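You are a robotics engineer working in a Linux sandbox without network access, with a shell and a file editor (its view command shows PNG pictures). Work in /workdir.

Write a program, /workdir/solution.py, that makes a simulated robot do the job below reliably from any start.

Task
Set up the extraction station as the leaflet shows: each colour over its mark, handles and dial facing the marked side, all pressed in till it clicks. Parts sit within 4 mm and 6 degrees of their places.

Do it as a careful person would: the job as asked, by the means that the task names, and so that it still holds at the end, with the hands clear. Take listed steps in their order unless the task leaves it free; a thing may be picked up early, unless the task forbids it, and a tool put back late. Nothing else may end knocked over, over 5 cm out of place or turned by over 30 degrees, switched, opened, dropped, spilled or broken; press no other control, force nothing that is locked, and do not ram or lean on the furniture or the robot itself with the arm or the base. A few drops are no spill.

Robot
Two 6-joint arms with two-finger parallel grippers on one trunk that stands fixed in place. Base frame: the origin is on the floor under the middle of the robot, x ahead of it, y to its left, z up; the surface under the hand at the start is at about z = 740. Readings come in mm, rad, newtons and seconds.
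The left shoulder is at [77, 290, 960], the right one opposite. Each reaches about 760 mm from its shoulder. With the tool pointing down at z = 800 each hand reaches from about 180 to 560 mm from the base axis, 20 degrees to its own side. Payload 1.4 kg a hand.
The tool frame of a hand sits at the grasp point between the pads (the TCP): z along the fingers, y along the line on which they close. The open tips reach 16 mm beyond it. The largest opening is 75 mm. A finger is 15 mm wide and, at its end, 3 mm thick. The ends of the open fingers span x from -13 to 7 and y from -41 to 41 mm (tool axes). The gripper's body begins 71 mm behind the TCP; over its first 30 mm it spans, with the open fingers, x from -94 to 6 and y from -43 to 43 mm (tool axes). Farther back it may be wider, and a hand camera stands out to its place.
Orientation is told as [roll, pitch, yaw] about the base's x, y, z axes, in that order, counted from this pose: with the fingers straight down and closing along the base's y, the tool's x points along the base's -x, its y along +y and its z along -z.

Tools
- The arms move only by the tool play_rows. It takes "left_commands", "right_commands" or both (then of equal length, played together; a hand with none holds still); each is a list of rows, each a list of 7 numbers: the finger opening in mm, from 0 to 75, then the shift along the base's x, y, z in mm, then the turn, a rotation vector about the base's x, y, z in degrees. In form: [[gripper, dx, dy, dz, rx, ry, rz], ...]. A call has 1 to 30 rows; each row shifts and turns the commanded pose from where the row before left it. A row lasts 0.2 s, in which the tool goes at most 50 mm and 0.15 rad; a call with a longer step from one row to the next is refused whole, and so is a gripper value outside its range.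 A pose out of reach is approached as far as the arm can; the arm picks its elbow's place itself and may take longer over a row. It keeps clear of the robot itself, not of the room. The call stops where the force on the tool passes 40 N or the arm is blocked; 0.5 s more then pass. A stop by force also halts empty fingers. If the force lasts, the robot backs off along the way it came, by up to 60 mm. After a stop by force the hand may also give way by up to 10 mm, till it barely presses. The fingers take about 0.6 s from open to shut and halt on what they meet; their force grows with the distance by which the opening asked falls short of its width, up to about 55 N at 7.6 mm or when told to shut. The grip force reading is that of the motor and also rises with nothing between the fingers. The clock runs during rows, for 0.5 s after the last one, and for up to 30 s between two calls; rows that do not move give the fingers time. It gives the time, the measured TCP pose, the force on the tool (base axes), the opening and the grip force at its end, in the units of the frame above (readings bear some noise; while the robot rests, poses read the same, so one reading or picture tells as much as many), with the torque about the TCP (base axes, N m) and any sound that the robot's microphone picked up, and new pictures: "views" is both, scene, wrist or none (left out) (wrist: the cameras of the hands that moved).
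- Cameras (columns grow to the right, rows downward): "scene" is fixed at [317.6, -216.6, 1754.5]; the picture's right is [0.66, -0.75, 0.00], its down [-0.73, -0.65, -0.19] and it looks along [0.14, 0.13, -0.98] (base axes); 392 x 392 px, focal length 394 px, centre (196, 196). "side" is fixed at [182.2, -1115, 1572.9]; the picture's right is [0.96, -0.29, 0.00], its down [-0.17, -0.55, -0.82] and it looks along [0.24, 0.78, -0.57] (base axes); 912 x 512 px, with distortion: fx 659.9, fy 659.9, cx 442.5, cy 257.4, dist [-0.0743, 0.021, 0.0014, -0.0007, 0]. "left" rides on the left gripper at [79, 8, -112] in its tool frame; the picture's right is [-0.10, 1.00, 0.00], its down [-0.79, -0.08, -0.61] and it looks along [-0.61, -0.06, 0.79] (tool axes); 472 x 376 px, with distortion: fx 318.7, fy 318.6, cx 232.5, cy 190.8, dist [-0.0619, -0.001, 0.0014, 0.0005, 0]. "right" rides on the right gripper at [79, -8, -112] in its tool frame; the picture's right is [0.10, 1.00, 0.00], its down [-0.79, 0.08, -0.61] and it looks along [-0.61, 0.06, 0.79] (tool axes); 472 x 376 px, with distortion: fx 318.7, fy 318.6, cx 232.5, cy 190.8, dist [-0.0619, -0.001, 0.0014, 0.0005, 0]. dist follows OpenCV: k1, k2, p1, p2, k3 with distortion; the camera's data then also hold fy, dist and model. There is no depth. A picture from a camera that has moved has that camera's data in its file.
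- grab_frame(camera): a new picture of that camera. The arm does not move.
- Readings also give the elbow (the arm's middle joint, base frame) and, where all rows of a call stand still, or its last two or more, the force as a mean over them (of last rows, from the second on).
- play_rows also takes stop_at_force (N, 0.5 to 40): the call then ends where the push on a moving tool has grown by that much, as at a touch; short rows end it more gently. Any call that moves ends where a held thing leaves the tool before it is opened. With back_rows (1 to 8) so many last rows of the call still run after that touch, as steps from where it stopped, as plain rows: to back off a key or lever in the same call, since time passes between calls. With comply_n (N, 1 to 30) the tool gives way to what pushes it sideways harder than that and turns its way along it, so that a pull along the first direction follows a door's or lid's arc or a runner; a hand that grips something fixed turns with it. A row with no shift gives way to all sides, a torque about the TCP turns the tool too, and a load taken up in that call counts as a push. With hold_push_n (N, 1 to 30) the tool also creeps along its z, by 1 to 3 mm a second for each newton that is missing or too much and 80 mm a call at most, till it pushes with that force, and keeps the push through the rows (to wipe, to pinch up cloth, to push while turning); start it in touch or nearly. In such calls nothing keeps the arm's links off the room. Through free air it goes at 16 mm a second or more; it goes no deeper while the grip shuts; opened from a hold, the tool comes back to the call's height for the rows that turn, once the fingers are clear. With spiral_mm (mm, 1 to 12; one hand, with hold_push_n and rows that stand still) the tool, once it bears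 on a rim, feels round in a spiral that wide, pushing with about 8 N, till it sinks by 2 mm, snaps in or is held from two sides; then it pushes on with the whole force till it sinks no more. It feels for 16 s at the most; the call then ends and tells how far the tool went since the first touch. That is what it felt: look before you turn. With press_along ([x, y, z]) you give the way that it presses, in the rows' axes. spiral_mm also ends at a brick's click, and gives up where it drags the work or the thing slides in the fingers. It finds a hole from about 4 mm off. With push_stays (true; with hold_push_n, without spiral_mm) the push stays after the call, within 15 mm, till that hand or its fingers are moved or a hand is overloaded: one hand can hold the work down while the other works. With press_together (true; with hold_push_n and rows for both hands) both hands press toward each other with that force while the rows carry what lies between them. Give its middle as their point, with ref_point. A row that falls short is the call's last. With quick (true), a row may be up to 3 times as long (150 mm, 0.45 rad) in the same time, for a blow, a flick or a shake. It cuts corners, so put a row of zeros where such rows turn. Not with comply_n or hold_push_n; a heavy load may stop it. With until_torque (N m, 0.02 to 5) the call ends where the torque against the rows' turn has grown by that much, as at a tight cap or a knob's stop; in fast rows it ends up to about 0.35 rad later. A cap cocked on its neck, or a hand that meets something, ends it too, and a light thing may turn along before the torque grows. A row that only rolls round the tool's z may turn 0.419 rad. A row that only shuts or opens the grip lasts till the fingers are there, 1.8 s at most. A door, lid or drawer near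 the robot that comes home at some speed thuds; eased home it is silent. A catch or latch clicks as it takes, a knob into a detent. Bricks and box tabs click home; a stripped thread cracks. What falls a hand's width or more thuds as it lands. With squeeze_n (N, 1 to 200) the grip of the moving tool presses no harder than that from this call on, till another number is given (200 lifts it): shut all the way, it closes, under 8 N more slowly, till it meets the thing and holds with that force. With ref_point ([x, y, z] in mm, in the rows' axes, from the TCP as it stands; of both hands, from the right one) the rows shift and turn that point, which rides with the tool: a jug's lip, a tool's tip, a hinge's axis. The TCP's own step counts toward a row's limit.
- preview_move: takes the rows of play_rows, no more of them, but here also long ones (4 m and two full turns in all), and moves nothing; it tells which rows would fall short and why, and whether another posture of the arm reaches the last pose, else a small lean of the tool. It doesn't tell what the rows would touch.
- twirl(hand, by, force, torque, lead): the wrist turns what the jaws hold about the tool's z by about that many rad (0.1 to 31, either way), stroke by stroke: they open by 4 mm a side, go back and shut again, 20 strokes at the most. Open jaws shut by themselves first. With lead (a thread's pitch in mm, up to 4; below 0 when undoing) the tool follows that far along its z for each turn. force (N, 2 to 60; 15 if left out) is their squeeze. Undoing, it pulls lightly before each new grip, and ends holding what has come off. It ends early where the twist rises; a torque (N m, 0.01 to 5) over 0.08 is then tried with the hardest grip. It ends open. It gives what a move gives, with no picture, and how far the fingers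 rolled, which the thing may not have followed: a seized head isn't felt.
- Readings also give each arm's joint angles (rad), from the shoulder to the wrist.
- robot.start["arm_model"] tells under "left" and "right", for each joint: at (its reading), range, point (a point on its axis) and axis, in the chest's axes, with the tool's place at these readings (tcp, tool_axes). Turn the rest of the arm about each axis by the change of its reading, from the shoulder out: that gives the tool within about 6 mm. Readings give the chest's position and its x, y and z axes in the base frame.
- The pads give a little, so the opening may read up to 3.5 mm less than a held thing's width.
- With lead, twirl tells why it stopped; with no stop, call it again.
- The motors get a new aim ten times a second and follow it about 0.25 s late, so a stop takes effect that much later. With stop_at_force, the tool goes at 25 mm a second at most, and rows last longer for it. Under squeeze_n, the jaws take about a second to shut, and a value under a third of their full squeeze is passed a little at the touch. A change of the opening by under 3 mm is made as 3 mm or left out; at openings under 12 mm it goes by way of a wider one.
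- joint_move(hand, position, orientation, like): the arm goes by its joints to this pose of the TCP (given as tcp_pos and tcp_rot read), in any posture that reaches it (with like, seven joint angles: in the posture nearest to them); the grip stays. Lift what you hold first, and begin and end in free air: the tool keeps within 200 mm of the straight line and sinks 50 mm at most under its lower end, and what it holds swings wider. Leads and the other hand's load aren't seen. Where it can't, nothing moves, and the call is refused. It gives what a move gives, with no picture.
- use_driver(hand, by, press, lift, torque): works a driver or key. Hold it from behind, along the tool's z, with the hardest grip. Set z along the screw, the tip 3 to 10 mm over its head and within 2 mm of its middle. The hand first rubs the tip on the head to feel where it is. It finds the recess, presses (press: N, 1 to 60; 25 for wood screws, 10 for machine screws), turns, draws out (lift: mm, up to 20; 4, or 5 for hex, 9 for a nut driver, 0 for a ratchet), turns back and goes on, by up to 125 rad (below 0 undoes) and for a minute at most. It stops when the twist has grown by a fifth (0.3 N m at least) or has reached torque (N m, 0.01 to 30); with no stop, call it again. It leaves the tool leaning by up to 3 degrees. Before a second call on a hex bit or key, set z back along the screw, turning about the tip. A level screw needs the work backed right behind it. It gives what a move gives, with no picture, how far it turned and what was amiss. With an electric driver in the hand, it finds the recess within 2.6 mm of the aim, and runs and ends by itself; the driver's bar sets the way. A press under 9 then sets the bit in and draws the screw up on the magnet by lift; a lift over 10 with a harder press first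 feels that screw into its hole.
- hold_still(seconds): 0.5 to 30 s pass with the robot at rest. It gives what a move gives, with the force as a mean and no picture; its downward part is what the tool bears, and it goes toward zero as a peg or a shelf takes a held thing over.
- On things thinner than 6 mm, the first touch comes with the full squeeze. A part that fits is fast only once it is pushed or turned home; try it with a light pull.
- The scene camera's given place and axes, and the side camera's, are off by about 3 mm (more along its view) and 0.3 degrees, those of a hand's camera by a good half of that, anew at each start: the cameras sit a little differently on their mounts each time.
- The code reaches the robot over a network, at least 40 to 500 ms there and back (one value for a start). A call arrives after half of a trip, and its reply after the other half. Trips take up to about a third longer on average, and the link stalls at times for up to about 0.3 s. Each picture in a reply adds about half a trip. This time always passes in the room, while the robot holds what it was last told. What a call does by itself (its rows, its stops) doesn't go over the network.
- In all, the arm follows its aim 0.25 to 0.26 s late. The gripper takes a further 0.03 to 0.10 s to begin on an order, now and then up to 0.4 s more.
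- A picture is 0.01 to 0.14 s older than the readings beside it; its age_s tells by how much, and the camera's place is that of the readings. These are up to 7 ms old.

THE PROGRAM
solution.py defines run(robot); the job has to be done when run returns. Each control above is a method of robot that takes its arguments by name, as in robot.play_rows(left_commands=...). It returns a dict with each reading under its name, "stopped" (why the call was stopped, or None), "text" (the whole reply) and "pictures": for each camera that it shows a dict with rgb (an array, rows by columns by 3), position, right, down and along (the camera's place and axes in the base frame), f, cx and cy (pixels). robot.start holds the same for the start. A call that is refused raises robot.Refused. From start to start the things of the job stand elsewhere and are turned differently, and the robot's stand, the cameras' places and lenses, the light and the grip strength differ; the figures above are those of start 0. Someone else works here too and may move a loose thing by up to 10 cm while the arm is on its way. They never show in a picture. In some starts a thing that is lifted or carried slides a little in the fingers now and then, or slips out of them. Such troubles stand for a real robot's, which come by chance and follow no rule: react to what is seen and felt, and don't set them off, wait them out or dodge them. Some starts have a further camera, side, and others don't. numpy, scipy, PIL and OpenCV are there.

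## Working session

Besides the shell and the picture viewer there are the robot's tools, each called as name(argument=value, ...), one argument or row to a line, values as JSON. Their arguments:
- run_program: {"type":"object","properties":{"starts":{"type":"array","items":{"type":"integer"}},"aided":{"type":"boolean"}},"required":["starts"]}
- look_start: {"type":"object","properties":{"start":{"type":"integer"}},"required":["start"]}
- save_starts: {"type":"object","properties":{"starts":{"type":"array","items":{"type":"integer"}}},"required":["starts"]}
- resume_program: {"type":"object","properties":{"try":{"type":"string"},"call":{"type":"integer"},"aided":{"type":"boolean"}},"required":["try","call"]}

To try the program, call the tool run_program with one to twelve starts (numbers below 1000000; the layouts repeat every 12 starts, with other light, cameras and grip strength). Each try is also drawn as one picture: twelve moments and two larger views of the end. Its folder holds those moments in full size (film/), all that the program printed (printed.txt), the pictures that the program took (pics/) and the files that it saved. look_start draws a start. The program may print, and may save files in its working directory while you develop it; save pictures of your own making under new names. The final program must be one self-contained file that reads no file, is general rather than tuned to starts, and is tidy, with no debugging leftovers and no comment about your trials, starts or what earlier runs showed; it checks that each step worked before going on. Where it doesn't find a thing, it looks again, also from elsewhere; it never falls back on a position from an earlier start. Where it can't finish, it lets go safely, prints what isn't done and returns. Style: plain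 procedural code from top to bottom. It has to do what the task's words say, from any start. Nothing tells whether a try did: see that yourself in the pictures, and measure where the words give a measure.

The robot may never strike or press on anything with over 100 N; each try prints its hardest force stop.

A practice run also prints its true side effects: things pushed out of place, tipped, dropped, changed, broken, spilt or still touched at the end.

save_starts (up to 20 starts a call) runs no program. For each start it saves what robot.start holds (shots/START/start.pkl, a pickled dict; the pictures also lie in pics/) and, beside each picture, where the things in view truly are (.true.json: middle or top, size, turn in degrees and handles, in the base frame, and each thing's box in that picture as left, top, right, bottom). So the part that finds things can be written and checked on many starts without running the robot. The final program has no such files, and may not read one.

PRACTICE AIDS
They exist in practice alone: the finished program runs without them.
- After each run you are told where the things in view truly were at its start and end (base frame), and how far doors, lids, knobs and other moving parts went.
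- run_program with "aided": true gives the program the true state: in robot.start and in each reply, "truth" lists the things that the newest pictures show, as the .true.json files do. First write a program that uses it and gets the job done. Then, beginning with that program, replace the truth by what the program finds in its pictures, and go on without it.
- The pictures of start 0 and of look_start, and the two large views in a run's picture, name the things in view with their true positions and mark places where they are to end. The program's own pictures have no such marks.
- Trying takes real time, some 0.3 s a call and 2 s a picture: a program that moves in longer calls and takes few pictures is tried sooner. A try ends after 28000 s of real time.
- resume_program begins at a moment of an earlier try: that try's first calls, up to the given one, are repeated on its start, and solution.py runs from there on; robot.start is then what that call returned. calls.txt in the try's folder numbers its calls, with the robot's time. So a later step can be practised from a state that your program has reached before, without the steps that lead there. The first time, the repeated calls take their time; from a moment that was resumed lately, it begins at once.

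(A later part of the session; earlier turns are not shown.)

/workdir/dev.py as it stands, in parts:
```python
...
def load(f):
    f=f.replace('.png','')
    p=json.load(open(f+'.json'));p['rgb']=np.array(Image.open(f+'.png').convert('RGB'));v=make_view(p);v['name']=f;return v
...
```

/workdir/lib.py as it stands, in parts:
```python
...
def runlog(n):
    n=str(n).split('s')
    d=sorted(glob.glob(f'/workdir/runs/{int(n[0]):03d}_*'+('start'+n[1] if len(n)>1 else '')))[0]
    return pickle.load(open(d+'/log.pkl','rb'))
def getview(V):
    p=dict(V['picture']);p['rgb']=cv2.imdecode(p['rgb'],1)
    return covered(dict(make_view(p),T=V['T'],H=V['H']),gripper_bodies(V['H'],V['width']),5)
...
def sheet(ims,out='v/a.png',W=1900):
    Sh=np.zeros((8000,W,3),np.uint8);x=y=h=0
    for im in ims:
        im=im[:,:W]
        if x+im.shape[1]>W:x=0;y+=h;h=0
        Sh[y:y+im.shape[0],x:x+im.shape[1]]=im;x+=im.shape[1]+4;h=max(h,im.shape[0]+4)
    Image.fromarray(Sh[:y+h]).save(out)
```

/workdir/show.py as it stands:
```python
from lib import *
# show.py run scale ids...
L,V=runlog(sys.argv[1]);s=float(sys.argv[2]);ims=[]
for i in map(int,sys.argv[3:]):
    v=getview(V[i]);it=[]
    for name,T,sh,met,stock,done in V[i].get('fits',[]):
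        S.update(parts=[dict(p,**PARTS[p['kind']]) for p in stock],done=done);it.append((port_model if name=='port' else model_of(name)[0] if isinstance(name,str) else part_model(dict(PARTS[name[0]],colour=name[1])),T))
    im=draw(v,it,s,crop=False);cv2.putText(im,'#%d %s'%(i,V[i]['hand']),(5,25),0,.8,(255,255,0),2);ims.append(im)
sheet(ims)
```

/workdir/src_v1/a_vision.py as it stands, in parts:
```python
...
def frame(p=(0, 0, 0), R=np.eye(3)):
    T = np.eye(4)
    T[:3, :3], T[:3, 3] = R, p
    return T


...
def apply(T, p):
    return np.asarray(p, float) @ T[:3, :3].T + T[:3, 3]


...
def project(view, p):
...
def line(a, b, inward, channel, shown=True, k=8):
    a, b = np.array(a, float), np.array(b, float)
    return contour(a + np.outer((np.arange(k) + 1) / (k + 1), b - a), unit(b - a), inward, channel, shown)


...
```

```bash
cd /workdir && python3 - <<'E'
import json,glob
for d in sorted(glob.glob('shots/*')):
    T={}
    for f in glob.glob(d+'/pics/*.true.json'):
        j=json.load(open(f))
        for t in (j if isinstance(j,list) else j.get('things',j.get('truth',[]))): T[t['name']]=t
    st=[t for n,t in T.items() if 'stand' in n]
    print(d,[(n[:14],t.get('yaw',t.get('turn'))) for n,t in T.items() if 'stop' in n or 'gauge' in n or 'stand' in n])
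E
grep "held \[" runs/019_start5/printed.txt runs/018_start3/printed.txt; grep "grip .*stopcock\|sits .*stopcock" runs/019_start5/printed.txt runs/018_start3/printed.txt
```

```text
shots/0 [('vacuum gauge', -96.0), ('red stopcock', -96.0), ('yellow stopcoc', -96.0), ('blue stopcock', -96.0), ('cartridge stan', -96.0)]
shots/1 [('vacuum gauge', -92.0), ('red stopcock', -92.0), ('yellow stopcoc', -92.0), ('blue stopcock', -92.0), ('cartridge stan', -92.0)]
shots/10 [('vacuum gauge', -87.0), ('red stopcock', -87.0), ('yellow stopcoc', -87.0), ('blue stopcock', -87.0), ('cartridge stan', -87.0)]
shots/100 [('vacuum gauge', -82.0), ('red stopcock', -82.0), ('yellow stopcoc', -82.0), ('blue stopcock', -82.0)]
shots/11 [('vacuum gauge', -89.0), ('red stopcock', -89.0), ('yellow stopcoc', -89.0), ('blue stopcock', -89.0), ('cartridge stan', -89.0)]
shots/113 [('vacuum gauge', -88.0), ('red stopcock', -88.0), ('yellow stopcoc', -88.0), ('blue stopcock', -88.0), ('cartridge stan', -88.0)]
shots/126 [('vacuum gauge', -98.0), ('red stopcock', -98.0), ('yellow stopcoc', -98.0), ('blue stopcock', -98.0), ('cartridge stan', -98.0)]
shots/139 [('vacuum gauge', -92.0), ('red stopcock', -92.0), ('yellow stopcoc', -92.0), ('blue stopcock', -92.0)]
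shots/152 [('vacuum gauge', -104.0), ('red stopcock', -104.0), ('yellow stopcoc', -104.0), ('blue stopcock', -104.0), ('cartridge stan', -104.0)]
shots/165 [('vacuum gauge', -84.0), ('red stopcock', -84.0), ('yellow stopcoc', -84.0), ('blue stopcock', -84.0), ('cartridge stan', -84.0)]
shots/178 [('vacuum gauge', -87.0), ('red stopcock', -87.0), ('yellow stopcoc', -87.0), ('blue stopcock', -87.0), ('cartridge stan', -87.0)]
shots/191 [('vacuum gauge', -89.0), ('red stopcock', -89.0), ('yellow stopcoc', -89.0), ('blue stopcock', -89.0), ('cartridge stan', -89.0)]
shots/2 [('vacuum gauge', -84.0), ('red stopcock', -84.0), ('yellow stopcoc', -84.0), ('blue stopcock', -84.0), ('cartridge stan', -84.0)]
shots/3 [('vacuum gauge', -85.0), ('red stopcock', -85.0), ('yellow stopcoc', -85.0), ('blue stopcock', -85.0), ('cartridge stan', -85.0)]
shots/4 [('vacuum gauge', -82.0), ('red stopcock', -82.0), ('yellow stopcoc', -82.0), ('blue stopcock', -82.0), ('cartridge stan', -82.0)]
shots/5 [('vacuum gauge', -88.0), ('red stopcock', -88.0), ('yellow stopcoc', -88.0), ('blue stopcock', -88.0), ('cartridge stan', -88.0)]
shots/6 [('vacuum gauge', -98.0), ('red stopcock', -98.0), ('yellow stopcoc', -98.0), ('blue stopcock', -98.0), ('cartridge stan', -98.0)]
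shots/7 [('vacuum gauge', -92.0), ('red stopcock', -92.0), ('yellow stopcoc', -92.0), ('blue stopcock', -92.0)]
shots/8 [('vacuum gauge', -104.0), ('red stopcock', -104.0), ('yellow stopcoc', -104.0), ('blue stopcock', -104.0), ('cartridge stan', -104.0)]
shots/9 [('vacuum gauge', -84.0), ('red stopcock', -84.0), ('yellow stopcoc', -84.0), ('blue stopcock', -84.0), ('cartridge stan', -84.0)]
runs/019_start5/printed.txt:[22 54s] held [-2.6  0.1 -2.1  0.2 -0.1 -0.2]
runs/019_start5/printed.txt:[23 56s] held [ 0. -0. -0.  0.  0.  0.]
runs/019_start5/printed.txt:[34 82s]   held [-1.3 -0.2 -1.5 -0.2  0.3  0.6] middle -1.25 0.00
runs/019_start5/printed.txt:[49 115s]   held [-0.4  0.3  1.5  0.6 -0.5  0.3] middle -0.37 -0.88
runs/019_start5/printed.txt:[62 145s]   held [-0.1 -0.3 -1.5 -0.1  0.2  0. ] middle -0.08 -1.14
runs/019_start5/printed.txt:[89 204s] held [-1.3  0.2 -1.3  0.5  0.4 -0. ]
runs/019_start5/printed.txt:[90 206s] held [-0. -0. -0.  0. -0.  0.]
runs/019_start5/printed.txt:[102 234s]   held [-0.7  0.7 -0.5 -0.3 -0.7  1.9] middle -0.71 -1.19
runs/019_start5/printed.txt:[117 266s]   held [ 1.1  0.1 -0.6 -0.6  0.2  2.1] middle 1.13 -1.69
runs/019_start5/printed.txt:[133 302s]   held [-0.7  0.6  1.3  0.1 -2.8 -0.8] middle -0.61 -0.90
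runs/019_start5/printed.txt:[149 336s]   held [ 0.   0.4  0.1 -0.1 -0.   0.4] middle 0.04 -1.33
runs/019_start5/printed.txt:[164 370s]   held [-0.2  0.5  0.2 -0.  -0.2  0.6] middle -0.20 -1.30
runs/019_start5/printed.txt:[179 404s]   held [-0.4 -0.1  0.3 -0.2 -0.2  0.7] middle -0.42 -1.44
runs/019_start5/printed.txt:[195 440s]   held [ 0.1  1.1  4.4  1.3 -2.4  0.6] middle 0.24 -1.74
runs/019_start5/printed.txt:[102 234s] grip blue stopcock 12.90 [([386.0, 136.0, 775.0], -88.0, 0)]
runs/019_start5/printed.txt:[114 258s]   sits blue stopcock [ 0.3 -0.9 -1.7  0.4  0.2  2.9] 0.89 [([349.0, -109.0, 867.0], -158.0, 0)] [([397.0, -98.0, 838.0], -161.0, 0)]
runs/019_start5/printed.txt:[117 266s] grip yellow stopcock 12.90 [([384.0, 181.0, 776.0], -93.0, 1)]
runs/019_start5/printed.txt:[129 291s]   sits yellow stopcock [ 0.2 -0.5 -0.8  0.3  0.1 -0.2] 0.92 [([395.0, -93.0, 867.0], -161.0, 0)] [([396.0, -98.0, 838.0], -161.0, 0)]
runs/019_start5/printed.txt:[133 302s] grip red stopcock 12.90 [([386.0, 92.0, 776.0], -90.0, 2)]
runs/019_start5/printed.txt:[145 326s]   sits red stopcock [ 0.3 -0.5 -0.9  0.4  0.1  1.7] 0.93 [([440.0, -78.0, 867.0], -159.0, 0)] [([396.0, -98.0, 838.0], -161.0, 0)]
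runs/019_start5/printed.txt:[259 617s]   sits yellow stopcock [0. 0. 0. 0. 0. 0.] 0.00 [([395.0, -95.0, 867.0], -162.0, 0)] [([397.0, -99.0, 838.0], -161.0, 0)]
runs/019_start5/printed.txt:[259 617s]   sits blue stopcock [0. 0. 0. 0. 0. 0.] 0.00 [([350.0, -110.0, 867.0], -158.0, 0)] [([397.0, -99.0, 838.0], -161.0, 0)]
runs/019_start5/printed.txt:[259 617s]   sits red stopcock [0. 0. 0. 0. 0. 0.] 0.00 [([441.0, -79.0, 867.0], -159.0, 0)] [([397.0, -99.0, 838.0], -161.0, 0)]
```

```bash
cd /workdir && grep "see #" runs/019_start5/printed.txt | sed -n '/gauge/p' | head -8; OMP_NUM_THREADS=1 python3 show.py 19s5 2 84 85 87 88
```

```text
[195 440s]   see #86 ('gauge', 3) [521.5 133.3 759.2] rpy [ -0.6   2.2 -87.5] 0.90 39
[197 445s]   see #87 ('gauge', 3) [264.7 -84.8 882.7] rpy [   0.    -0.3 -159.7] 0.83 36
[198 449s]   see #88 ('gauge', 3) [ 286.9 -147.6  829.4] rpy [   0.2    0.2 -159.2] 0.86 37
[199 451s]   see #89 ('gauge', 3) [ 284.4 -149.   804. ] rpy [   0.1    0.  -159.4] 0.84 37
[206 462s]   see #90 ('gauge', 3) [ 282.3 -148.1  807.7] rpy [  -0.5    0.1 -158.9] 0.83 36
[213 474s]   see #91 ('gauge', 3) [ 283.5 -149.5  808.3] rpy [  -0.5   -0.1 -159.3] 0.84 37
[220 486s]   see #92 ('gauge', 3) [ 281.8 -143.6  805.8] rpy [  -1.1   -0.2 -159.2] 0.84 37
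[221 488s]   see #93 ('gauge', 3) [ 286.4 -150.1  806.4] rpy [   0.1   -0.1 -159.1] 0.85 37
```

View /workdir/v/a.png

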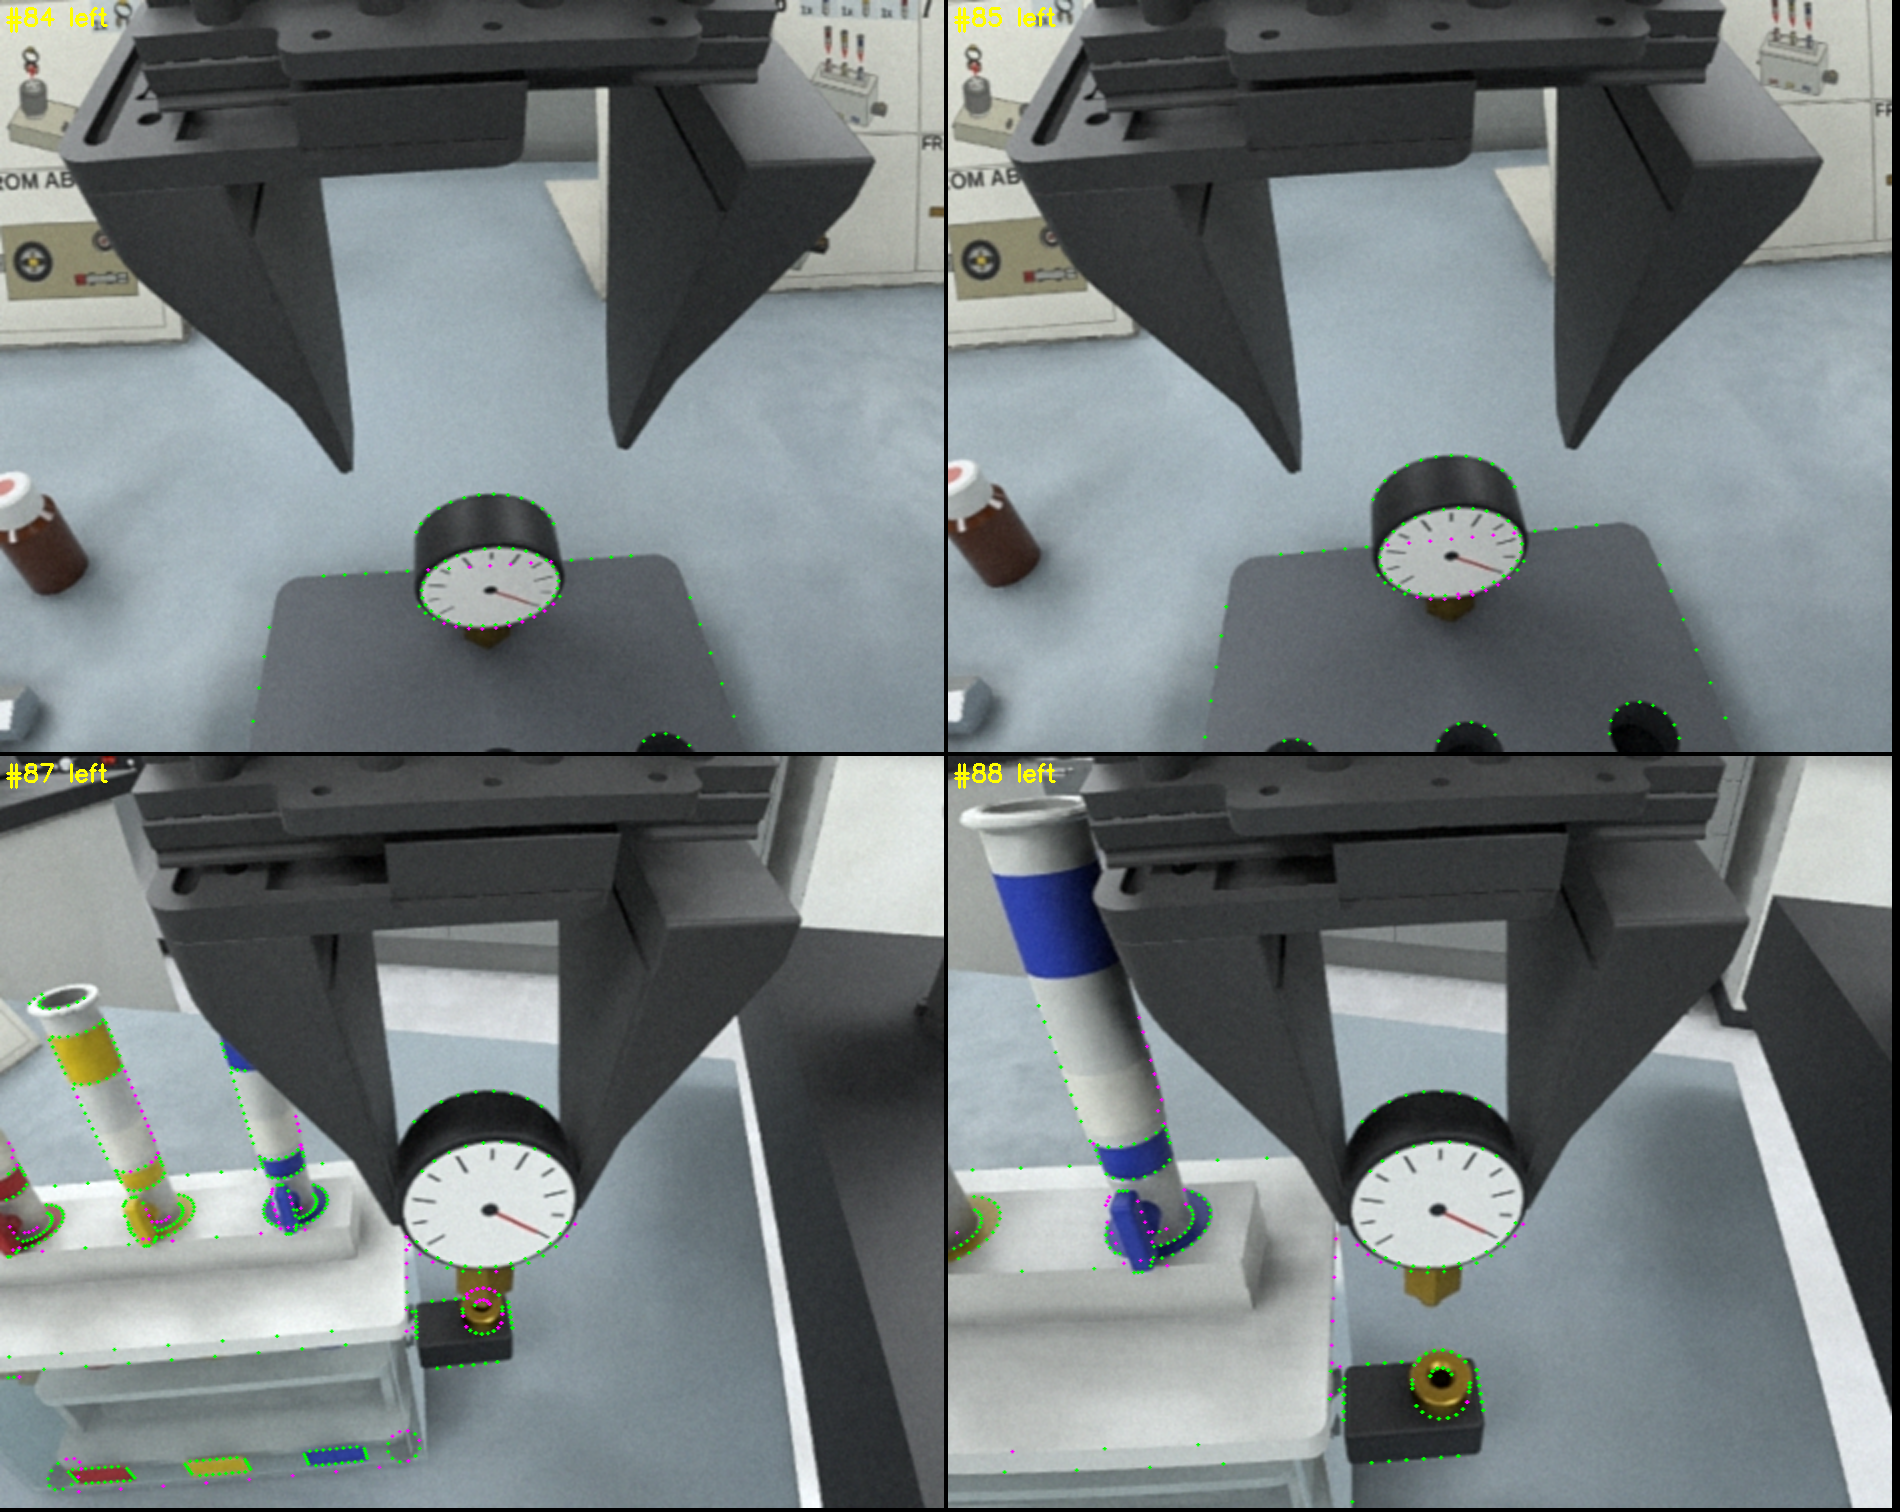

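```bash
cd /workdir && cat > an11.py <<'E'
from lib import *
L,V=runlog('19s5')
ims=[]
for i in (85,86,88,89):
    v=getview(V[i]); 
    for name,T,sh,met,stock,done in V[i]['fits']:
        if name=='stand' and i==85: G=T@frame((0,66,18))
        if isinstance(name,tuple): G=T
    for y in (-7.8,-3.6):
        xs=np.arange(-22,22,.1);zs=np.arange(63,-3,-.1);gx,gz=np.meshgrid(xs,zs)
        uv=project(v,apply(G,np.dstack([gx,0*gx+y,gz]))).astype(np.float32)
        im=cv2.remap(v['rgb'],uv[...,0],uv[...,1],cv2.INTER_CUBIC)
        for x in range(-20,21,5): cv2.line(im,(int((x+22)*10),0),(int((x+22)*10),15 if x else 660),(0,255,0),1)
        for z in range(0,61,5): cv2.line(im,(0,int((63-z)*10)),(20 if z%10 else 440,int((63-z)*10)),(0,255,0),1); cv2.putText(im,str(z),(22,int((63-z)*10)),0,.5,(0,255,255))
        ims.append(im)
sheet(ims)
E
OMP_NUM_THREADS=1 python3 an11.py
```

```text
(no output)
```

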